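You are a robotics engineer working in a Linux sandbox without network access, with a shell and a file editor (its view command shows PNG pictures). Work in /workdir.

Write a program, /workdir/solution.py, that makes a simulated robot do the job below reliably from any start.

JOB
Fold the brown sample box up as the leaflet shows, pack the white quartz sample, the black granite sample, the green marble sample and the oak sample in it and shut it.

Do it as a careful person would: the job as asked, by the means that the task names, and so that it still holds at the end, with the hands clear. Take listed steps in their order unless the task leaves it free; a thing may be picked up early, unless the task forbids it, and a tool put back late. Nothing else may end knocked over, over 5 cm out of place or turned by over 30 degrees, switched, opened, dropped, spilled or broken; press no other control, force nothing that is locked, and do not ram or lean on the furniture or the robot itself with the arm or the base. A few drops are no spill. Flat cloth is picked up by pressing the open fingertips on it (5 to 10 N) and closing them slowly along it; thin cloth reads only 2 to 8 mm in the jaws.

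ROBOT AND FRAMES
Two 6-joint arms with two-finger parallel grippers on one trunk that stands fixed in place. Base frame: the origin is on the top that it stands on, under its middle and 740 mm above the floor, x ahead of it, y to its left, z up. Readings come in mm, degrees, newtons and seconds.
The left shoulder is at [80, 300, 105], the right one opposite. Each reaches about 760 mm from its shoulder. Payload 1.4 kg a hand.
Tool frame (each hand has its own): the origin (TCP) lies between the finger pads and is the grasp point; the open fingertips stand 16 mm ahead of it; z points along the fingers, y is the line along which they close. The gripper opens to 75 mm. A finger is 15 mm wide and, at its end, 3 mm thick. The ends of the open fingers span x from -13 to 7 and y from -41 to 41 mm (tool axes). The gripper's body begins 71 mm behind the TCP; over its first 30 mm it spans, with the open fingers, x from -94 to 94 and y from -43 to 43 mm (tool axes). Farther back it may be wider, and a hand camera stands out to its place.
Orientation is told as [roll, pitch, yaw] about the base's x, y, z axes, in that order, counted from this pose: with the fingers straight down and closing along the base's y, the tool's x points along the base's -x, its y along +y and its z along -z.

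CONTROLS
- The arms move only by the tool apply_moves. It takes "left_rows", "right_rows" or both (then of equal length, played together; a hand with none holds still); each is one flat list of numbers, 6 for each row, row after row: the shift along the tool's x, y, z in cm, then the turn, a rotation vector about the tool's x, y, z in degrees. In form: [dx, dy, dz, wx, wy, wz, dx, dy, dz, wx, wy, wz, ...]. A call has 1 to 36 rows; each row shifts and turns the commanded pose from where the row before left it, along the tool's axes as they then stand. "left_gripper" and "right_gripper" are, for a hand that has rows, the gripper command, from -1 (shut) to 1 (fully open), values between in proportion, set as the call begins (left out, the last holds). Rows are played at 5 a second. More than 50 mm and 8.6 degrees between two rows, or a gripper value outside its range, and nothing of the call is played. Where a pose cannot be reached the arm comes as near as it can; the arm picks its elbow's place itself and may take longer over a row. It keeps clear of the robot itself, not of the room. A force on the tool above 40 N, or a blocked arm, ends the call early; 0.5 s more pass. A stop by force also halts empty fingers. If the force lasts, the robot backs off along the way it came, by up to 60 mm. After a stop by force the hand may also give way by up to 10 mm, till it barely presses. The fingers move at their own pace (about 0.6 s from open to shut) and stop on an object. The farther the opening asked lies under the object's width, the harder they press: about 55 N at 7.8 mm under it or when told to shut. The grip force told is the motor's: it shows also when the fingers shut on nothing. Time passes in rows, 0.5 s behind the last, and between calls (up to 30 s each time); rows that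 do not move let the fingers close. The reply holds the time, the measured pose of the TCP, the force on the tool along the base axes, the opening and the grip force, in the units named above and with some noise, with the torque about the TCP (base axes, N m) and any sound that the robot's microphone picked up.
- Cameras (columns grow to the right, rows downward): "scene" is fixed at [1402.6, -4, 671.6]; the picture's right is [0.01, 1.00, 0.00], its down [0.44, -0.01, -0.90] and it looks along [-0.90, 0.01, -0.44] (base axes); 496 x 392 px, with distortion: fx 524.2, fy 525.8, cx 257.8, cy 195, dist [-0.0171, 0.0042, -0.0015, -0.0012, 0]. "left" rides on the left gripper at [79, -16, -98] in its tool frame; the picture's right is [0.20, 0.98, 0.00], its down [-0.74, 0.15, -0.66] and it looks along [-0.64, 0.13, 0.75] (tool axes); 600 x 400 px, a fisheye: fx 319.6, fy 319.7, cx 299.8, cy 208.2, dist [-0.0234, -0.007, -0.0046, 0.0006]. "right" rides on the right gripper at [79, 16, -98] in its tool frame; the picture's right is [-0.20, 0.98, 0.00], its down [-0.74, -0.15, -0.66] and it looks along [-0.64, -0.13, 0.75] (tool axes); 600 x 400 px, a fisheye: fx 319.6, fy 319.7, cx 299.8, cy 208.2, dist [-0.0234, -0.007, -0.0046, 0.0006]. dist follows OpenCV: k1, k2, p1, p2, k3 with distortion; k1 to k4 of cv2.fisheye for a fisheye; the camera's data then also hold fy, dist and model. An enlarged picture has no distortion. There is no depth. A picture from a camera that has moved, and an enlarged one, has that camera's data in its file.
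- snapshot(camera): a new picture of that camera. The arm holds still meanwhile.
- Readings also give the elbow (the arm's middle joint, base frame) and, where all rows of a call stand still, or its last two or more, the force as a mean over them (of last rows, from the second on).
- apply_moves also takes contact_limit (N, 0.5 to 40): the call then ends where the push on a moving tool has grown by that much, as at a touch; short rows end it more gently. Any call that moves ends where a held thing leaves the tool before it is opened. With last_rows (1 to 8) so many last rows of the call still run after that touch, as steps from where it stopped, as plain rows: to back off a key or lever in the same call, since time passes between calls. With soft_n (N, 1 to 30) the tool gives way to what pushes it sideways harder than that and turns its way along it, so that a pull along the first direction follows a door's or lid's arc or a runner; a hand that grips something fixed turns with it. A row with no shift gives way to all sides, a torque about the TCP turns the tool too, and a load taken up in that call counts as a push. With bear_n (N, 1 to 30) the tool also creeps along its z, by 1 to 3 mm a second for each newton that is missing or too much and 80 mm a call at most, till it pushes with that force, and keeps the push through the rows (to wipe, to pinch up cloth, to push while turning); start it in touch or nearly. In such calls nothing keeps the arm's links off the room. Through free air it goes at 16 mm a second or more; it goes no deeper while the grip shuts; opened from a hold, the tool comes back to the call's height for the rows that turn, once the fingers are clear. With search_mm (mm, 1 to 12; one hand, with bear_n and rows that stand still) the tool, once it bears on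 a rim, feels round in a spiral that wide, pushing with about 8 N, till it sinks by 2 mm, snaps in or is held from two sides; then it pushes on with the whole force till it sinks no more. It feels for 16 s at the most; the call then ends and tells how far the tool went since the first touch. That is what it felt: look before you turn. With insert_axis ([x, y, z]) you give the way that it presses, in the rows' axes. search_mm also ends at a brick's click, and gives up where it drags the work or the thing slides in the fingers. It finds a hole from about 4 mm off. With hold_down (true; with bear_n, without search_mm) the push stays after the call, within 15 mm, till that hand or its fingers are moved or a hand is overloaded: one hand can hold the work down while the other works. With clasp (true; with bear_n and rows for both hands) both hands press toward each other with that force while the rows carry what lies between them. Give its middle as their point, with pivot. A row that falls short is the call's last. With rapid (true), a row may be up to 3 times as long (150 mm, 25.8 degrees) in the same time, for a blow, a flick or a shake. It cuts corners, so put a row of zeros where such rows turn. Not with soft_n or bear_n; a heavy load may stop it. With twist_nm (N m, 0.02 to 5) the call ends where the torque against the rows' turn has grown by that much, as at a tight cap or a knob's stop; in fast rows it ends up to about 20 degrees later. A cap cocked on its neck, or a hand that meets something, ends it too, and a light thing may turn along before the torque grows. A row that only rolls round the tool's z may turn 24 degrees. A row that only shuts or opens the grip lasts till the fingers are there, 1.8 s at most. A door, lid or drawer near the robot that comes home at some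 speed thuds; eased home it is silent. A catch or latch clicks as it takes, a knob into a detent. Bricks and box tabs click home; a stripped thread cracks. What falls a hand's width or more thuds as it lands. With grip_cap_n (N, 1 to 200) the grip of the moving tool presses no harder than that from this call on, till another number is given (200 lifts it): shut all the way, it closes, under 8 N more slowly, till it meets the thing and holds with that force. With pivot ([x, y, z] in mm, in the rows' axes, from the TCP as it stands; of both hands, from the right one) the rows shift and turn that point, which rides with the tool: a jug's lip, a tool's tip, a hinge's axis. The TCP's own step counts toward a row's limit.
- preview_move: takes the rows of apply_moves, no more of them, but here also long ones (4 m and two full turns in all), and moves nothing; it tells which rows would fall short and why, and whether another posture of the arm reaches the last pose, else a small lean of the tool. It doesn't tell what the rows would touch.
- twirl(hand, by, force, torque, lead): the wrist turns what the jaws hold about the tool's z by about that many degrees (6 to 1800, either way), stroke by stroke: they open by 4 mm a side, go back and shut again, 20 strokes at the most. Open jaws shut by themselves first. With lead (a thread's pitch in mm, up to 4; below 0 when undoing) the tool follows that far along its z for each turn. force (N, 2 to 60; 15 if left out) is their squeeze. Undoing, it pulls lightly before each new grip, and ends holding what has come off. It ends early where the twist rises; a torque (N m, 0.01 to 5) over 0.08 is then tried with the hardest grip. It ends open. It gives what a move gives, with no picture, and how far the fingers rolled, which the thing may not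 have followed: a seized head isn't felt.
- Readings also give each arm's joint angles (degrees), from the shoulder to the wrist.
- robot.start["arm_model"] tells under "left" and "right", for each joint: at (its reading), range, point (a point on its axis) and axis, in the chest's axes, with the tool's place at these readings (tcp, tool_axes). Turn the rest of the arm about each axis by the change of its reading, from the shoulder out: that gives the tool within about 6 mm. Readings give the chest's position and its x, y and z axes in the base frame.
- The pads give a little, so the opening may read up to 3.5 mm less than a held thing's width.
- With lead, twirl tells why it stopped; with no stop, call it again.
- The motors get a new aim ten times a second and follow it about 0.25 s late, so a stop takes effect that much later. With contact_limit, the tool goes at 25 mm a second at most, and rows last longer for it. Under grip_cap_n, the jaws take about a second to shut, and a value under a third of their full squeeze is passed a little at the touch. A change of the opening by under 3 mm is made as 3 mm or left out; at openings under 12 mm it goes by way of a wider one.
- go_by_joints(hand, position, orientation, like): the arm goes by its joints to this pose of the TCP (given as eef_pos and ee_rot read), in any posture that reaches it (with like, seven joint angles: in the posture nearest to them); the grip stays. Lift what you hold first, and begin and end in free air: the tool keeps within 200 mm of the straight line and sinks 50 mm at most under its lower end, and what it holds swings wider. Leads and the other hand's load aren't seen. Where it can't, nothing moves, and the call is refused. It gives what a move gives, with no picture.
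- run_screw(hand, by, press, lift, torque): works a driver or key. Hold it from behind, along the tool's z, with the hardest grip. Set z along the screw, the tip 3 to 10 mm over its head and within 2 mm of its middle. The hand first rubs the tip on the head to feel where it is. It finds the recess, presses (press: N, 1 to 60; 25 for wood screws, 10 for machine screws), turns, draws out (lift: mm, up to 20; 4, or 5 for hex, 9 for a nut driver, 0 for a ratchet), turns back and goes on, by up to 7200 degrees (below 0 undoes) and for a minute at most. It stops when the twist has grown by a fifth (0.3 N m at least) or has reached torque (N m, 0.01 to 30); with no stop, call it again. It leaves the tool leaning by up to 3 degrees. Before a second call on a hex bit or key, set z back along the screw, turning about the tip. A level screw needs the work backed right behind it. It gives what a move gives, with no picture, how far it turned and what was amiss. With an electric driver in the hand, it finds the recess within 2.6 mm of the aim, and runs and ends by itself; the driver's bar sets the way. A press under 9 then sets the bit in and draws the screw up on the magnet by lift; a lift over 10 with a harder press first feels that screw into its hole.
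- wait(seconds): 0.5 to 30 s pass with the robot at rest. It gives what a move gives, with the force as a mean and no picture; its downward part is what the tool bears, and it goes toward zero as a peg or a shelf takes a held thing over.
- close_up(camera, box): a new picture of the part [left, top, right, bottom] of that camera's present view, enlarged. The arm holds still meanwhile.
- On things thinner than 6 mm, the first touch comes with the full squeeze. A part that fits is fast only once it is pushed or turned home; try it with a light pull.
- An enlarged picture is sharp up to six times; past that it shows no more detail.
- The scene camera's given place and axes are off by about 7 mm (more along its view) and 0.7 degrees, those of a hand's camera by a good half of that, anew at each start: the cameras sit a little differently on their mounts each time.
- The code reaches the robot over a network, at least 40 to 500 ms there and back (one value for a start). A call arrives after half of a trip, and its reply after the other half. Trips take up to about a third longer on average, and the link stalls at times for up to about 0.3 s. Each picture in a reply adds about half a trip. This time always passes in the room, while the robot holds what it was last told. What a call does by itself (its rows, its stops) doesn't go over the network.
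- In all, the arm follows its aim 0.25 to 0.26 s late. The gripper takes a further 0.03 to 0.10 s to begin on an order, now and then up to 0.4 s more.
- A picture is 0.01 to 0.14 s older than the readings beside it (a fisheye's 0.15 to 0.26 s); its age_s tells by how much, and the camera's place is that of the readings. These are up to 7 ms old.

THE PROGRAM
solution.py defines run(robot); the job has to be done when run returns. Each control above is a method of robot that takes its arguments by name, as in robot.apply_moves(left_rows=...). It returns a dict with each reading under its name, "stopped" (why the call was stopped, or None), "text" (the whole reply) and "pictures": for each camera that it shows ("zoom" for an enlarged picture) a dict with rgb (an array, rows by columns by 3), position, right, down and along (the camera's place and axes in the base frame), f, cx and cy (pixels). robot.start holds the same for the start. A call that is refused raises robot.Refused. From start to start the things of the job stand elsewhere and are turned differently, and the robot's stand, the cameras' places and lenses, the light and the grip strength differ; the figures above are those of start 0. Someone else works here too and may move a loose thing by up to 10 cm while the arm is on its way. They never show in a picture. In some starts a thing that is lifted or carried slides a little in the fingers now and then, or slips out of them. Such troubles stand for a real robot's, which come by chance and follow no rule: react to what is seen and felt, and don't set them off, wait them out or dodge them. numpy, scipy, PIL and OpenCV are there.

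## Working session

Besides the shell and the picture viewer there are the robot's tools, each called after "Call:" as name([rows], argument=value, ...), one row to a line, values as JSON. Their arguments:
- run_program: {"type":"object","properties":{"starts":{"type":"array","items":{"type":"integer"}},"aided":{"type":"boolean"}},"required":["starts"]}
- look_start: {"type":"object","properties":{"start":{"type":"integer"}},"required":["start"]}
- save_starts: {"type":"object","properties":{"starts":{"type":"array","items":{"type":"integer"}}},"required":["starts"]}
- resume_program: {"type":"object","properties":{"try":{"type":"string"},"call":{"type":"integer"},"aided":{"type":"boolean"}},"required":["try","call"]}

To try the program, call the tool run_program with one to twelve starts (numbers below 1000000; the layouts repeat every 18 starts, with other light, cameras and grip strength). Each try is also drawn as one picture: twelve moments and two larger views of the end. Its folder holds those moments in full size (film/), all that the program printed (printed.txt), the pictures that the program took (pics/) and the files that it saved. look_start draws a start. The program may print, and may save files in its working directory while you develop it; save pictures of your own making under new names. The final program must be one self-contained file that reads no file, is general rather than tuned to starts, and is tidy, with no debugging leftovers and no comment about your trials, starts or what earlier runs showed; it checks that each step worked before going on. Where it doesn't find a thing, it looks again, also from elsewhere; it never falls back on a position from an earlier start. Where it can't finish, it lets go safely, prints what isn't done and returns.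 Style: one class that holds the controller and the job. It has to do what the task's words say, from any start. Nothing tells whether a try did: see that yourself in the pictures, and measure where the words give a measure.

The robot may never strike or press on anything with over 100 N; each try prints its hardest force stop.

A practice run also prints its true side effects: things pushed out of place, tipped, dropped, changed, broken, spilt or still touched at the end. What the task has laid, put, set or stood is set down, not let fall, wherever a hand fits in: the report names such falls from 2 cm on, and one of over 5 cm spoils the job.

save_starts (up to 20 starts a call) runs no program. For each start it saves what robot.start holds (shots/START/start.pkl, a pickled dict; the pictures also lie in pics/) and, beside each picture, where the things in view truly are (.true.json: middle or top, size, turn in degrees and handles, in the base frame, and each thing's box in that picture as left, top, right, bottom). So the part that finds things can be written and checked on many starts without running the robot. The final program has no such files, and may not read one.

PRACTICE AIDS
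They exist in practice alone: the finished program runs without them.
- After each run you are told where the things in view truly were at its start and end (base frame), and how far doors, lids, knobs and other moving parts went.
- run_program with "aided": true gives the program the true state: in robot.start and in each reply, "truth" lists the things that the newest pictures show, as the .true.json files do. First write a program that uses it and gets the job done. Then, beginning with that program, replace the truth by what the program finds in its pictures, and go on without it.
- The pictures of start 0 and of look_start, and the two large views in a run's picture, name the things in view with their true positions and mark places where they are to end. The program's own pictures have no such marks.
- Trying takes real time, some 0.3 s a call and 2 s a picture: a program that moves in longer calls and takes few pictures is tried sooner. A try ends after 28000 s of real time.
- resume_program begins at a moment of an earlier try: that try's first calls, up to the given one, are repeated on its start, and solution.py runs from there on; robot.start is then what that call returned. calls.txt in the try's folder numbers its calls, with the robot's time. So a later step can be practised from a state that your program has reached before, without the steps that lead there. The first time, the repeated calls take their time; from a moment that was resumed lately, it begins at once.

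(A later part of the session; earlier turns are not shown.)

```bash
cd /workdir; cat src/e_see.py
```

```text
    # -------------------------------------------------------------------------------- seeing

    def state(self):
        return np.r_[(*self.offset.values(), self.place, [self.angles[name] for name in CREASES], np.zeros(6))]

    def camera(self, shot, state=None):
        """The true place and axes of the camera that took a picture."""
        state = self.state() if state is None else state
        errors, jolt = state[ERRORS[shot.camera]], state[JOLT]
        if shot.camera == 'scene':
            return shot.eye + errors[:3], turn_by(errors[3:]) @ shot.axes
        tip, axes = forward(shot.camera, shot.joints + errors)
        axes = turn_by(jolt[3:]) @ axes
        return tip + jolt[:3] + axes @ (shot.eye + self.mount[shot.camera]), axes @ shot.axes

    def spots(self, shot, points, state=None):
        eye, axes = self.camera(shot, state)
        return pixels(shot.picture, (points - eye) @ axes)

    def shot_of(self, camera, picture):
        tip, axes = self.read(camera) if camera in HANDS else (ZERO, np.eye(3))
        edges = edge_maps(picture['rgb'])
        shot = Shot(camera, picture, inverse(camera, tip, axes) if camera in HANDS else None, (picture['position'] - tip) @ axes,
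                    axes.T @ np.stack([picture[key] for key in ('right', 'down', 'along')], 1),
                    edges, softened(edges, 2, 41).astype(np.float16), np.zeros(edges.shape[2:], np.uint8))
        shot.clear[4:-4, 4:-4] = 1
        if camera in HANDS:
            cv2.circle(shot.clear, (round(picture['cx']), round(picture['cy'])), 400, 0, 160)
            shot.clear[335:] = 0
            for side in (1, -1):
                corners = (FINGER + self.jaws(camera) / 2 * EY) * [1, side, 1]
                cv2.fillConvexPoly(shot.clear, cv2.convexHull(pixels(picture, (corners - shot.eye) @ shot.axes).astype(np.int32)), 0)
        eye, axes = self.camera(shot)
        for hand in set(HANDS) - {camera}:
            rays = (balls(hand, self.joints(hand), self.jaws(hand)) - eye) @ axes
            for ray, radius in zip(rays, RADII):
                if ray[2] > .3 * length(ray):
                    cv2.circle(shot.clear, pixels(picture, ray).astype(int).tolist(), int(picture['f'] * (radius + 5) / length(ray)), 0, -1)
        return shot

    def snap(self, camera, points=None):
        """A new picture. That of the scene camera is enlarged on these points, or on the box."""
        if camera in HANDS:
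            return self.shot_of(camera, self.call('snapshot', camera=camera)['pictures'][camera])
        spots = self.spots(self.lenses[camera], self.in_room(Aim(card_points(self.angles)[1], np.eye(3))).tip if points is None else points)
        size = self.lenses[camera].clear.shape[::-1]
        box = np.r_[(spots.min(0) - 12).clip(0, np.subtract(size, 40)), (spots.max(0) + 12).clip(40, size)]
        return self.shot_of(camera, self.call('close_up', camera=camera, box=box.tolist())['pictures']['zoom'])

    def sighting(self, shot, state):
        """The card's lines as a picture should show them, and how much each point counts."""
        axes, origin = frame_of(state[PLACE])
        lines, seen = box_lines(dict(zip(CREASES, state[ANGLES])), (self.camera(shot, state)[0] - origin) @ axes)
        spots, ahead = self.spots(shot, np.stack([lines.points, lines.points + lines.ways]) @ axes.T + origin, state)
        return Lines(spots, ahead - spots, lines.dark), seen * shot.clear[cells_of(shot.clear, spots)] * length(ahead - spots).clip(max=1)

    def slopes(self, shot, state):
        """How the pixels of the card's lines move with each tracked number: [point, 2, number]."""
        def spots(state):
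            axes, origin = frame_of(state[PLACE])
            return self.spots(shot, box_lines(dict(zip(CREASES, state[ANGLES])), None)[0].points @ axes.T + origin, state)

        return np.stack([spots(state + .01 * unit) for unit in np.eye(len(state))], -1) / .01 - spots(state)[..., None] / .01

    def snapped(self, shot, state, slopes, reaches):
        """Draws the card's lines onto the edges nearby. Gives the state, how well it matches and what the picture tells."""
        start, prior = self.state(), np.linalg.inv(self.doubts)
        for reach in reaches:
            lines, weights = self.sighting(shot, state)
            used, offs = weights > 0, np.arange(-reach, reach + .1, .5)
            normals = (lines.ways[:, ::-1] * [-1, 1] / (length(lines.ways)[:, None] + 1e-9))[used]
            probes = lines.points[used, None] + normals[:, None] * offs[:, None]
            layers = (lines.dark * len(DIRECTIONS) + direction_across(lines.ways))[used, None] + 0 * offs
            found = ndimage.map_coordinates(shot.edges.reshape(-1, *shot.clear.shape), [layers, probes[..., 1], probes[..., 0]], float, 1)
            found *= shot.clear[cells_of(shot.clear, probes)] / 255
            best = (found * np.exp(-(offs / reach) ** 2 / 2.9)).argmax(1)
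            strength = found[np.arange(len(best)), best] * (abs(offs[best]) < reach) * weights[used]
            rows, step = dot(np.swapaxes(slopes[used], 1, 2), normals[:, None]), 0 * state
            for _ in range(4):
                trust = strength / (1 + ((offs[best] - rows @ step) / max(1, reach / 4)) ** 2) ** 1.5 / 4
                told = rows.T * trust @ rows
                step = np.linalg.solve(told + prior, rows.T @ (trust * offs[best]) + prior @ (start - state))
            state = state + step
        matched = strength @ np.exp(-(offs[best] - rows @ step) ** 2 / 2)
        return Fit(matched - (state - start) @ prior @ (state - start) / 2, matched / (weights.sum() + 10), weights.sum(), state, told + prior)

    def aligned(self, shot):
        """The best fit of the box to a picture, sought among all states that the present doubts allow."""
        state = self.state()
        slopes, (lines, weights) = self.slopes(shot, state), self.sighting(shot, state)
        used = weights > 0
        guesses = np.random.default_rng(0).multivariate_normal(0 * state, 1.2 * self.doubts, 4000, method='cholesky')
        cells = cells_of(shot.clear, lines.points[used] + np.moveaxis(slopes[used] @ guesses.T, -1, 0))
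        scores = shot.soft[(1 * lines.dark[used], direction_across(lines.ways[used]), *cells)] * shot.clear[cells] @ weights[used]
        starts = [state, *(state + guesses[np.argsort(-scores)[:6]])]
        state = max((self.snapped(shot, start, slopes, (9, 6, 4)) for start in starts), key=lambda fit: fit.score).state
        return self.snapped(shot, state, self.slopes(shot, state), (4, 3, 3))

    def take_in(self, fit):
        self.offset = {camera: fit.state[part] for camera, part in ERRORS.items()}
        self.place, self.angles = fit.state[PLACE], dict(zip(CREASES, fit.state[ANGLES]))
        self.doubts[:-6, :-6] = np.linalg.inv(fit.certainty)[:-6, :-6]

    def outline_scores(self, shot, lines, middle, count, cell, yaws):
        """How well level lines match a picture [yaw, x, y], with their frame at each cell of a square around `middle`."""
        rim = int(length(lines.points[:, :2]).max() / cell) + 1
        grid = square_grid(middle, count + rim, cell)
        edges = np.array([[cv2.dilate(part, np.ones((3, 3))) for part in kind] for kind in shot.edges])
        scores, heights = np.zeros((len(yaws), 2 * count + 1, 2 * count + 1), np.float32), np.round(lines.points[:, 2] / 8)
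        for height in np.unique(heights):
            level = Lines(*(field[heights == height] for field in lines))
            spots, along_x, along_y = self.spots(shot, grid + level.points[:, 2].mean() * UP + np.array([ZERO, EX, EY])[:, None, None])
            ways = np.array([c * (along_x - spots) + s * (along_y - spots) for c, s in zip(*cos_sin(DIRECTIONS))])
            cells = cells_of(shot.clear, spots)
            maps = softened(edges[(slice(None), direction_across(ways), *cells)], 1, int(105 / cell)) * shot.clear[cells] * length(ways).clip(max=1).astype(np.float32)
            for score, yaw in zip(scores, yaws):
                corners = np.round(level.points @ turn_by(yaw * UP).T / cell).astype(int) + rim
                directions = np.round((azimuth_of(level.ways) + yaw) / 15).astype(int) % len(DIRECTIONS)
                for (x, y, _), direction, dark in zip(corners, directions, level.dark):
                    score += maps[int(dark), direction, x:x + 2 * count + 1, y:y + 2 * count + 1]
        return scores

    def blocks_in(self, shot, middle, reach):
        """The blocks of a sample's size that a picture shows near a point: their places and their shares of each colour."""
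        yaws, count = np.arange(0, 90, 3.), int(reach / 2)
        grid, scores = square_grid(middle, count, 2), self.outline_scores(shot, sample_lines(), middle, count, 2, yaws)
        cells = cells_of(shot.clear, self.spots(shot, square_grid(middle, count + 9, 2) + (TRAY_FLOOR + SAMPLE_HEIGHT) * UP))
        colours = (sample_colours(*tints(shot.picture)) * shot.clear)[(slice(None), *cells)]
        shares = ndimage.uniform_filter(1. * colours, (1, 19, 19))[:, 9:-9, 9:-9]
        merits = scores.max(0) * shares.sum(0).clip(0, .7) ** .5
        return [(np.array([*grid[cell][:2], yaws[scores[(slice(None), *cell)].argmax()]]), shares[(slice(None), *cell)])
                for cell in peaks_of(merits, grid, 6, lambda a, b: length(a - b) / SAMPLE) if merits[cell] > 3.5]

    def map_table(self, shots):
        """Maps what stands on the table and where it ends. What no picture shows is kept off as a low thing."""
        views = []
        for hand in HANDS:
            own = [(shot, cells_of(shot.clear, self.spots(shot, CELLS))) for shot in shots if shot.camera == hand]
            bright, yellow, red = np.stack([tints(shot.picture)[(slice(None), *cells)] for shot, cells in own], 1)
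            far = np.array([np.where(shot.clear[cells], length(CELLS - self.camera(shot)[0]), 999) for shot, cells in own])
            views.append([far, bright + yellow - np.percentile((bright + yellow)[far < 750], 90), yellow, red])
        far, warmth, yellow, red = np.concatenate(views, 1)
        shown, patch = far < 750, np.ones((3, 3))
        other = np.array([ndimage.binary_dilation(ndimage.binary_opening(part, patch)) for part in shown & ~woody(warmth, yellow, red)])
        table = ndimage.binary_opening((shown & ~other).any(0), patch)
        table |= (length(CELLS[..., None, :2] - MOUNTS[:, :2]) < MOUNTS[:, 2] + 25).any(-1)
        blue = np.take_along_axis(shown & (yellow < .12) & (warmth < -.45), far.argmin(0)[None], 0)[0]
        self.tray = ndimage.binary_fill_holes(ndimage.binary_closing(ndimage.binary_opening(blue, patch[:2, :2]), patch, 3))
        dark = shown.any(0) & ~(shown & ((warmth > -.42) | (red > .45))).any(0)
        void = ndimage.binary_dilation(ndimage.binary_opening(dark & ~self.tray, patch, 3), patch, 2) & ~table
        tall = ndimage.binary_opening(shown.any(0) & ~table & ~void & ~self.tray, patch)
        self.to_void, self.to_tall = distances_to(void), distances_to(tall)
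        self.to_thing = distances_to(ndimage.binary_opening(~table & ~void, patch) | self.tray)

    # -------------------------------------------------------------------------------- looking

    def doubt(self, part, by):
        index = np.arange(len(self.doubts))[part]
        self.doubts[index, index] += np.square(by)

    def worth(self, shot, creases):
        """How much a picture tells of the box's place, and of the angles of these creases."""
        state, bent_state = self.state(), self.state()
        bent_state[ANGLES] += 4 * np.isin(CREASES, creases)
        lines, weights = self.sighting(shot, state)
        (x, y), (along_x, along_y) = (self.sighting(shot, bent_state)[0].points - lines.points).T, lines.ways.T
        return np.sqrt(weights.sum()) + 2 * np.sqrt(weights @ abs(x * along_y - y * along_x).clip(max=3))

    def view(self, target, creases=None, hands=HANDS, shunned=()):
        """Takes a picture of a point (of the box, if creases are given), from elsewhere than the shunned ones."""
        options, (axes, origin) = [], frame_of(self.place)
        for hand in hands:
            aims = viewpoints(hand, target)
            joints = joints_for(hand, aims)
            middles = balls(hand, joints, 75.)
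            rooms = np.min([3 * spare(joints), self.gap_to_things(middles), gap_to_box((middles - origin) @ axes, RADII, self.angles),
                            gap_between_arms(middles, bulk(OTHER[hand], REST[OTHER[hand]])[1]), np.full(len(joints), 30)], 0)
            for index in np.flatnonzero(rooms > ENOUGH):
                shot = self.lenses[hand]._replace(joints=joints[index] - self.offset[hand])
                eye = self.camera(shot)[0]
                merit = 30 * (eye - target)[2] / length(eye - target) if creases is None else self.worth(shot, creases)
                merit += min([length(eye - self.camera(old)[0]) for old in shunned] + [160]) / 8 + rooms[index] / 3
                options.append((merit - length(joints[index] - self.joints(hand)) / 50, hand, picked(aims, index)))
        if not options:
            raise RuntimeError('no camera gets a view')
        _, hand, aim = max(options, key=lambda option: option[0])
        self.go_to({hand: aim})
        return self.snap(hand)

    def view_box(self, creases=(), **options):
        wanted = np.isin(list(PANELS), creases)[OWNERS]
        points = box_lines(self.angles, None)[0].points
        target = .7 * points[wanted].mean(0) + .3 * points.mean(0) if wanted.any() else points.mean(0) / 2
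        return self.view(self.in_room(Aim(target, np.eye(3))).tip, creases, **options)

    def follow(self, shots):
        """Corrects what is tracked by the pictures that match it, and gives their fits."""
        fits = []
        for shot in shots:
            self.doubt(ERRORS[shot.camera], .1 * (shot.camera in HANDS))
            fits.append(self.aligned(shot))
            if fits[-1].match > MATCH:
                self.take_in(fits[-1])
        return fits

    def locate_box(self, shots, middle, reach):
        """The likeliest places of the box around a point."""
        yaws, count = np.arange(-180, 180, 3.), int(reach / 5)
        lines, seen = box_lines(self.angles, 999 * UP)
        lines, scores = Lines(*(field[seen & (abs(lines.ways[:, 2]) < .15)] for field in lines)), 0
        for shot in shots:
            bright, yellow, red = tints(shot.picture)
            wood = cv2.morphologyEx(np.uint8(woody(bright + yellow - 5.7, yellow, red)), cv2.MORPH_CLOSE, np.ones((9, 9)))
            found = self.outline_scores(shot._replace(clear=shot.clear * cv2.erode(wood, np.ones((9, 9)))), lines, middle, count, 5, yaws)
            scores = scores + ndimage.maximum_filter(found, (3, 9, 9), mode='wrap').clip(0) ** 2 + found / 10
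        places = square_grid(middle, count, 5) + yaws[:, None, None, None] * UP
        return [places[index] for index in peaks_of(scores, places, 4, lambda a, b: apart(a, b) / 60)]

    def settle_on(self, guesses, shots):
        """Takes the guess at the box's place that fits the pictures best, and tells whether it fits them well."""
        offset, angles, doubts, outcomes = self.offset, self.angles, self.doubts, []
        for guess in guesses:
            self.offset, self.place, self.angles, self.doubts = offset, guess, angles, doubts.copy()
            self.doubt(PLACE, FIRST_DOUBTS[PLACE])
            fits = [fit for fit in self.follow(shots) if fit.match > MATCH]
            outcomes.append((sum(fit.score for fit in fits), len(fits), self.offset, self.place, self.angles, self.doubts))
        _, count, self.offset, self.place, self.angles, self.doubts = max(outcomes, key=lambda outcome: outcome[0])
        if count <= len(shots) / 2:
            self.offset, self.angles, self.doubts = offset, angles, doubts
        return count > len(shots) / 2

    def survey(self):
        """Pictures of the table all round, from the hands held high and from the scene camera."""
        shots = []
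        for swings in ((0, 0), (-45, 15), (-85, 25), (25, -85), (15, -45)):
            self.travel({hand: drawn_in(hand, swing) for hand, swing in zip(HANDS, swings)})
            shots += [self.snap(hand) for hand, swing in zip(HANDS, swings) if swing <= 0]
        self.rest()
        return shots + [self.snap('scene', np.array([(0, 300, 0), (0, -480, 0), (300, -480, 0), (560, -100, 0), (560, 200, 0)]))]

    def find_box(self, shots):
        """Finds the box from these pictures and from nearer ones, which it adds to them."""
        for turn in range(3):
            guesses, views = self.locate_box(shots[-12:], (250, 0), 400), []
            self.place = guesses[turn]
            for hand in ('left', 'left', 'right', 'right'):
                with suppress(RuntimeError):
                    views.append(self.view_box(hands=[hand], shunned=views))
            shots += views
            for hand in HANDS:
                error = mount_error([shot for shot in shots if shot.camera == hand], self.lenses_jaws[hand])
                self.mount[hand] = self.mount[hand] if error is None else error
            if self.settle_on(guesses, views + [self.snap('scene')]):
                return
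        raise RuntimeError('the box is not to be seen')

    def measure(self, creases, shots):
        """Finds the angles of these creases, each by trying them all. Tells whether the pictures leave no doubt."""
        jolts, sure = [fit.state[JOLT] for fit in self.follow(shots)], True
        for name in creases:
            angles, scores = np.arange(-9, 140, 3.), []
            for self.angles[name] in angles:
                scores.append(0.)
                for shot, jolt in zip(shots, jolts):
                    lines, weights = self.sighting(shot, np.r_[self.state()[:-6], jolt])
                    scores[-1] += shot.soft[(1 * lines.dark, direction_across(lines.ways), *cells_of(shot.clear, lines.points))] @ weights
            self.angles[name] = angles[np.argmax(scores)]
            sure &= max(scores) > np.max(scores, where=abs(angles - self.angles[name]) > 15, initial=-99) + 2
            self.doubt(ANGLES.start + CREASES.index(name), 3)
        return sure

    def find_samples(self, names):
        """Finds these samples. Polished stone can glare white, so it looks from more sides till each shows its own colour."""
        known = [self.samples[name] for name in names if name in self.samples]
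        middle, blocks, shots = np.mean(known, 0) * [1, 1, 0] if known else self.tray_middle(), [], []
        for turn in range(6):
            target = middle + 20 * UP + (turn > 2) * 110 * toward(120 * turn)
            with suppress(RuntimeError):
                shots.append(self.view(target, shunned=shots))
                for place, shares in self.blocks_in(shots[-1], target, 170):
                    same = [block for block in blocks if length((block[0] - place)[:2]) < 30]
                    if same:
                        same[0][1][:] = min(same[0][1][0], shares[0]), *np.maximum(same[0][1], shares)[1:]
                    elif gap_to_box(((place * [1, 1, 0] - frame_of(self.place)[1]) @ frame_of(self.place)[0])[None], 0, self.angles) > 20:
                        blocks.append((place, shares))
            if len(blocks) >= len(names):
                shares = np.array([block[1] for block in blocks]).T[[list(SLOTS).index(name) for name in names]]
                rows, columns = optimize.linear_sum_assignment(np.sqrt(shares.clip(0)), True)
                if shares[rows, columns].min() > .2:
                    self.samples.update({name: blocks[column][0] for name, column in zip(names, columns)})
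                    return shots
        raise RuntimeError('a sample is not to be seen')

    def tray_middle(self):
        labels = ndimage.label(self.tray & (length(CELLS - [200, 0, 0]) < 560))[0]
        if not labels.any():
            raise RuntimeError('the tray is not to be seen')
        return CELLS[labels == 1 + np.bincount(labels.ravel())[1:].argmax()].mean(0)
```

```bash
cd /workdir; cat src/f_plan.py src/h_job.py
```

```text
    # -------------------------------------------------------------------------------- finding room

    def in_room(self, aim):
        return carried(aim, *frame_of(self.place))

    def gap_to_things(self, middles):
        """An arm's least gap to the robot and to what stands on the table, but for the box."""
        tips = middles[..., FIRST_FINGER:FIRST_FINGER + 2, :]
        gaps = [gap_to_robot(middles), gap_to_table(middles), np.where(tips[..., 2] < 16, looked_up(self.to_void, tips), 999).min(-1)]
        for field, height in ((self.to_thing, LOW_THINGS), (self.to_tall, TALL_THINGS)):
            aside, above = looked_up(field, middles[..., 2:, :]), middles[..., 2:, 2] - height
            gaps.append((np.hypot(aside.clip(0), above.clip(0)) + np.maximum(aside, above).clip(max=0) - RADII[2:]).min(-1))
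        return np.min(gaps, 0)

    def gap_round_box(self, places, angles, clear_to):
        """The box's least gap, at each of these places, to things, to the table's edge and to the robot's mounts."""
        flat, points = card_points(angles)
        axes, origin = frame_of(places)
        placed = origin[:, None] + points @ np.swapaxes(axes, 1, 2)
        borne = length(flat[:, :2] - [0, 10]) < 120
        high = placed[:, (flat[:, 1] < clear_to) | (points[:, 2] > 5), None, :2]
        return np.min([np.where(points[:, 2] < LOW_THINGS + 20, looked_up(self.to_thing, placed), looked_up(self.to_tall, placed)).min(1),
                       looked_up(self.to_void, placed[:, borne]).min(1),
                       (length(high - MOUNTS[:, :2]) - MOUNTS[:, 2]).min((1, 2), initial=999)], 0)

    def ways_to(self, hand, goal):
        """Joint paths [way, step, joint] from a hand's aim to a goal, what each costs, and the arm's balls."""
        first, last, rest = (joints_for(hand, aim) for aim in (self.aim[hand], goal, REST[hand]))
        middle, swing = (first + last) / 2, np.arange(6) == 0
        paths, costs = [], []
        for via, rise in product((middle, np.where(swing, first, last), np.where(swing, last, first), rest), (0, 7, 15, 26, 40)):
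            lift = np.array([0, -rise, 0, 0, 0, 0])
            corners = np.array([first, first + lift, via + lift, last + lift, last])
            covered = np.r_[0, np.cumsum(length(np.diff(corners, axis=0)) + 1e-3)]
            paths.append(np.stack([np.interp(np.linspace(0, covered[-1], 121), covered, joint) for joint in corners.T], 1))
            costs.append(covered[-1] / 50)
        paths = np.array(paths)
        middles = balls(hand, paths[:, ::4], max(self.aim[hand].jaws, goal.jaws))
        axes, origin = frame_of(self.place)
        gaps = np.minimum(self.gap_to_things(middles), gap_to_box((middles - origin) @ axes, RADII, self.angles))
        tips = middles[:, :, FIRST_FINGER]
        wanted = np.min([gaps[:, end] + length(tips - tips[:, end]) / 5 for end in ([0], [-1])], 0).clip(max=22)
        return paths, np.array(costs) + (wanted - gaps).max(1).clip(0), middles

    def travel(self, goals):
        """Takes hands through free air to their aims, by the shortest of some ways that keep clear of everything."""
        options = {}
        for hand in HANDS:
            if hand in goals:
                options[hand] = self.ways_to(hand, goals[hand])
            else:
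                options[hand] = None, np.zeros(1), bulk(hand, self.aim[hand])[2][None, None]
        (_, left_costs, left), (_, right_costs, right) = options.values()
        gaps = np.array([gap_between_arms(way, right) for way in left])
        wanted = np.minimum(gaps[0, 0, [0, -1]].min() - 1, 15)
        costs = left_costs[:, None] + right_costs + 4 * (wanted - gaps.min(-1)).clip(0)
        if not costs.min() < 45:
            raise RuntimeError('there is no free way for the hands')
        chosen = dict(zip(HANDS, np.unravel_index(costs.argmin(), costs.shape)))
        poses = {hand: forward(hand, options[hand][0][chosen[hand]]) for hand in goals}
        rows = np.max([np.maximum(length(np.diff(tips, axis=0)) / 42, length(turn_of(np.swapaxes(axes[1:], 1, 2) @ axes[:-1])) / 7)
                       for tips, axes in poses.values()], 0).cumsum()
        picks = np.searchsorted(rows, np.linspace(0, rows[-1], 2 + int(rows[-1]))[1:-1]).tolist() + [119]
        self.move({hand: [Aim(tips[k + 1], axes[k + 1], goals[hand].jaws) for k in picks] for hand, (tips, axes) in poses.items()}, mm=50)

    def rest(self, *hands):
        goals = {hand: REST[hand]._replace(jaws=self.aim[hand].jaws) for hand in hands or HANDS
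                 if length(self.aim[hand].tip - REST[hand].tip) > 1}
        if goals:
            self.travel(goals)

    def rehearse(self, step, angles):
        """The aims [style, aim] that a step's manoeuvre would go through, and the ways to hold the box for it."""
        present, self.angles, aims = self.angles, angles, {}
        for hand, styles in step.styles.items():
            ways = []
            for style in styles:
                self.rehearsal = []
                step.script(*style)
                ways.append(stacked(self.rehearsal))
            aims[hand] = stacked(ways)
        self.angles, self.rehearsal = present, None
        return Plan(step, angles, aims, step.holds and step.holds(angles))

    def room_of(self, hand, ways, place):
        """The room that a hand has along each of these ways in the box's frame, and its balls as asked for."""
        ways = carried(ways, *frame_of(place))
        room = 3 * spare(joints_for(hand, ways)).min(-1)
        near = np.flatnonzero(room > -15)
        reach, standing, asked = bulk(hand, picked(ways, near))
        room[near] = np.min([3 * reach, self.gap_to_things(standing), gap_to_robot(asked) + 5], 0).min(-1, initial=AMPLE)
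        return room, dict(zip(near, np.stack([standing, asked], 1)))

    def choose(self, plan, place):
        """The hand, the style and the hold that leave the most room for a step with the box at this place."""
        best = Choice(-15., None, None, None, None)
        for hand, aims in plan.aims.items():
            rooms, bulks = self.room_of(hand, aims, place)
            if plan.holds and rooms.max() > best.room:
                push = max(aims.push[0] * [1, 1, 0], key=length)
                holds = bearing(plan.holds, push)
                hold_rooms, hold_bulks = self.room_of(OTHER[hand], holds, place)
            for style in np.argsort(-rooms)[:3]:
                room, hold = rooms[style], None
                if plan.holds and room > best.room:
                    good = np.flatnonzero(hold_rooms > max(best.room, min(room, hold_rooms.max()) - 20))
                    if not len(good):
                        continue
                    held = np.array([hold_bulks[index][:, -1:] for index in good])
                    close = np.argsort(length(bulks[style][1, :, FIRST_HAND] - held[:, 1, 0, FIRST_HAND].mean(0)))[:12:2]
                    gaps = np.minimum(gap_between_arms(bulks[style][:, close], held).min((1, 2)), hold_rooms[good])
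                    hold = good[gaps.argmax()]
                    room = min(room, gaps.max(), gap_between_arms(bulks[style], hold_bulks[hold][:, -1:]).min())
                if room > best.room:
                    best = Choice(room, hand, plan.step.styles[hand][style], picked(aims, style), plan.holds and picked(plan.holds, hold))
        return best

    def reach_at(self, places, plan, moments=6):
        """A quick upper bound of the room that a step has at each of these places."""
        axes, origin = frame_of(places[:, None])
        best = np.full(len(places), -99.)
        for hand, aims in plan.aims.items():
            for style in range(len(aims.tip)):
                rooms = np.full(len(places), AMPLE)
                for moment in np.linspace(0, aims.tip.shape[1] - 1, moments).astype(int):
                    left = rooms > best.clip(0)
                    aim = carried(picked(aims, (style, moment)), axes[left, 0], origin[left, 0])
                    rooms[left] = np.minimum(rooms[left], 3 * spare(joints_for(hand, aim)))
                best = np.maximum(best, np.where(rooms > 0, rooms, -99))
        return best

    def moving_plan(self, goal):
        if self.angles['front wall'] > 80:
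            script, styles = self.carry, list(product((1, -1), (0, 20, 35, 50)))
        else:
            script, styles = self.drag, list(product((0, 170), range(0, 360, 45), (5, 25)))
        step = Step('move the box', partial(script, goal), {hand: styles for hand in HANDS}, None, {}, -999)
        return self.rehearse(step, self.angles)

    def slides_freely(self, goal):
        gaps = self.gap_round_box(self.place + shift_to(goal, self.place) * np.linspace(0, 1, 25)[:, None], self.angles, -999)
        return gaps.min() > min(gaps[0] - 6, 0)

    def steps_to_places(self):
        """For each place, how many steps of the grid the box has to be slid to get there."""
        free = self.gap_round_box(PLACES.reshape(-1, 3), self.angles, -999).reshape(PLACES.shape[:3]) > 7
        free[free] = self.reach_at(PLACES[free], self.moving_plan(self.place), 1) > 15
        steps = np.where(free, apart(PLACES, self.place) / 20, 999)
        seeds = [index for index in np.argsort(steps, None)[:60] if self.slides_freely(PLACES.reshape(-1, 3)[index])]
        steps.flat[np.setdiff1d(np.arange(steps.size), seeds)] = 999
        stride = length(np.indices((3, 3, 3)).T - 1.)
        for _ in range(70):
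            steps = np.where(free, ndimage.grey_erosion(np.pad(steps, [(0, 0), (0, 0), (1, 1)], 'wrap'), structure=-stride)[..., 1:-1], 999)
        return steps

    def find_place(self, plans):
        """A place for the box that serves the first of these steps, and as many of those after it as can be."""
        steps, shortlists = self.steps_to_places(), []
        kept, bounds = np.flatnonzero(steps < 999), AMPLE
        places = PLACES.reshape(-1, 3)
        for plan in plans:
            bounds = np.minimum(bounds, self.gap_round_box(places[kept], plan.angles, plan.step.clear_to))
            kept, bounds = kept[bounds > 0], bounds[bounds > 0]
            bounds = np.minimum(bounds, self.reach_at(places[kept], plan))
            kept, bounds = kept[bounds > 0], bounds[bounds > 0]
            if not len(kept):
                break
            shortlists.append((places[kept], bounds, 2 * len(shortlists) - steps.flat[kept] / 8))
        best, found = -99, None
        for count, (places, bounds, merits) in reversed(list(enumerate(shortlists, 1))):
            order, hopes = list(plans[:count]), bounds.clip(max=ENOUGH + 4) + merits
            for _ in range(150 if count > 1 else 400):
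                hopes[bounds.clip(max=ENOUGH) + merits < best + .5] = -99
                index = hopes.argmax()
                if hopes[index] <= -99:
                    break
                room, least = min(bounds[index], ENOUGH), max(best - merits[index], LEAST)
                for turn, plan in enumerate(order):
                    room = min(room, self.choose(plan, places[index]).room)
                    if room <= least:
                        order.insert(0, order.pop(turn))
                        break
                else:
                    best, found = room + merits[index], places[index]
                hopes -= (ENOUGH - room) / 2 * np.exp(-(apart(places, places[index]) / 50) ** 2)
                hopes[index] = -99
        if found is None:
            raise RuntimeError(f'there is no room to {plans[0].step.words}')
        return found

    def move_toward(self, goal):
        """A plan that slides the box to a goal, or as far along the way there as one grip allows."""
        steps, way = self.steps_to_places(), [goal]
        while True:
            gaps = apart(PLACES, way[-1])
            before = np.where(gaps < 36, steps + .99 * gaps / 20, 999)
            before[gaps < 1] = 999
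            if before.min() >= min(steps[gaps < 1].min() + .01, 999):
                break
            way.append(PLACES.reshape(-1, 3)[before.argmin()])
        for least in (ENOUGH, LEAST):
            for stop in way:
                if apart(stop, self.place) > min(30, apart(goal, self.place) - 1) and self.slides_freely(stop):
                    plan = self.moving_plan(stop)
                    if self.choose(plan, self.place).room >= least:
                        return plan
        raise RuntimeError('no hand can move the box')

    # -------------------------------------------------------------------------------- the job

    def folding_steps(self):
        def both(*choices):
            return {hand: list(product(*choices)) for hand in HANDS}

        flips, steps = both((1, -1)), []
        for sign, name in NAME.items():
            steps.append(Step(f'fold the {name} side up', partial(self.fold_side, sign), flips,
                              partial(presses, [(-25 * sign, 0)], 15), {f'{name} side': (77, 66)}, 130))
        for (sign, name), (end, which) in product(NAME.items(), END.items()):
            steps.append(Step(f'fold the {name} {which} ear in', partial(self.fold_ear, sign, end), flips,
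                              partial(presses, [(-35 * sign, -20 * end)], 12), {f'{name} {which} ear': (78, 62) if end < 0 else (95, 84)}, 130))
        on_floor = partial(presses, [(0, 25)], 15)
        steps.append(Step('fold the front wall up', self.raise_front, flips, on_floor, {'front wall': (45, 25)}, 130))
        steps.append(Step('lock the front wall', self.lock_front, flips, on_floor, LOCKED, 130))
        steps.append(Step('fold the back wall up', self.raise_back, both((1, -1), (20, 35, 50)), None, {'back wall': (38, 25)}))
        on_floor = partial(presses, [(0, -40), (0, -5)], 12)
        for sign, name in NAME.items():
            steps.append(Step(f'bend the {name} wing', partial(self.roll_wing, sign), both((0, 15, 30)), on_floor, {f'{name} lid wing': (70, 55)}))
        steps.append(Step('bend the flap', self.roll_flap, both((1, -1), (0, 20)), on_floor, {'lid flap': (58, 40), 'back wall': (22, -9)}))
        for sign, name in NAME.items():
            steps.append(Step(f'set the {name} wing', partial(self.press_wing, sign), both((0, 90, 180, 270), (0, 15, 25)),
                              lambda angles, sign=sign: presses([(-40 * sign, 112)], 12, {**angles, 'back wall': 0, 'lid': 0}),
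                              {f'{name} lid wing': (98, 88), 'back wall': (15, -9)}))
        return steps

    def grip_on(self, name, hand, lean):
        """The best of the four grips on a sample with this hand and lean, and the room that it has."""
        x, y, yaw, floor = self.samples[name]
        grips = [Aim(np.array([x, y, floor + GRIP_HEIGHT]), tool(yaw + turn, lean, yaw + turn + 180), 62.) for turn in (0, 90, 180, 270)]
        rooms = self.room_of(hand, stacked([stacked([raised(grip, 40), raised(grip, 70)]) for grip in grips]), ZERO)[0]
        reach, middles, _ = bulk(hand, stacked(grips))
        others = np.array([(*place[:2], place[3]) for other, place in self.samples.items() if other != name] + [999 * UP])
        rooms = np.min([rooms, 3 * reach, gap_to_robot(middles), 2 * gap_between(middles, RADII, others, np.full(len(others), 26)) + 5], 0)
        return rooms.max(), grips[rooms.argmax()]

    def packing_step(self, name, angles):
        styles = {}
        for hand, lean, heading in product(HANDS, PICK_LEANS, (0, 90, 180, 270)):
            let_go = Aim(np.array([*SLOTS[name], CARD + GRIP_HEIGHT]), tool(heading, lean, heading + 180), 54.)
            if clear_of_box(let_go, angles) > 1 and max(self.grip_on(name, hand, lean + more)[0] for more in (0, 12)) > 4:
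                styles.setdefault(hand, []).append((heading, lean))
        if not styles:
            raise RuntimeError(f'no hand reaches the {name} sample')
        return Step(f'pack the {name} sample', partial(self.put_in, SLOTS[name]), styles, None, {}, 999, name)

    def shutting_steps(self):
        styles = [(heading, to, 90 + to) for heading in range(0, 360, 45) for to in (-60, -90, -120)]
        ajar = {**self.angles, 'back wall': 90, 'lid': 70, 'lid flap': 100}
        step = Step('shut the lid', self.shut_lid, {'left': styles}, None, {'back wall': (90, 84), 'lid': (88, 80)})
        gaps = clear_of_box(self.rehearse(step, ajar).aims['left'], ajar)[:, 3]
        styles = [style for style, gap in zip(styles, gaps) if gap > 0]
        return [step._replace(styles={hand: styles for hand in HANDS}, holds=lid_lifts),
                Step('press the lid home', self.press_lid, {hand: [(1,), (-1,)] for hand in HANDS}, None, {'lid': (90, 88)})]
```

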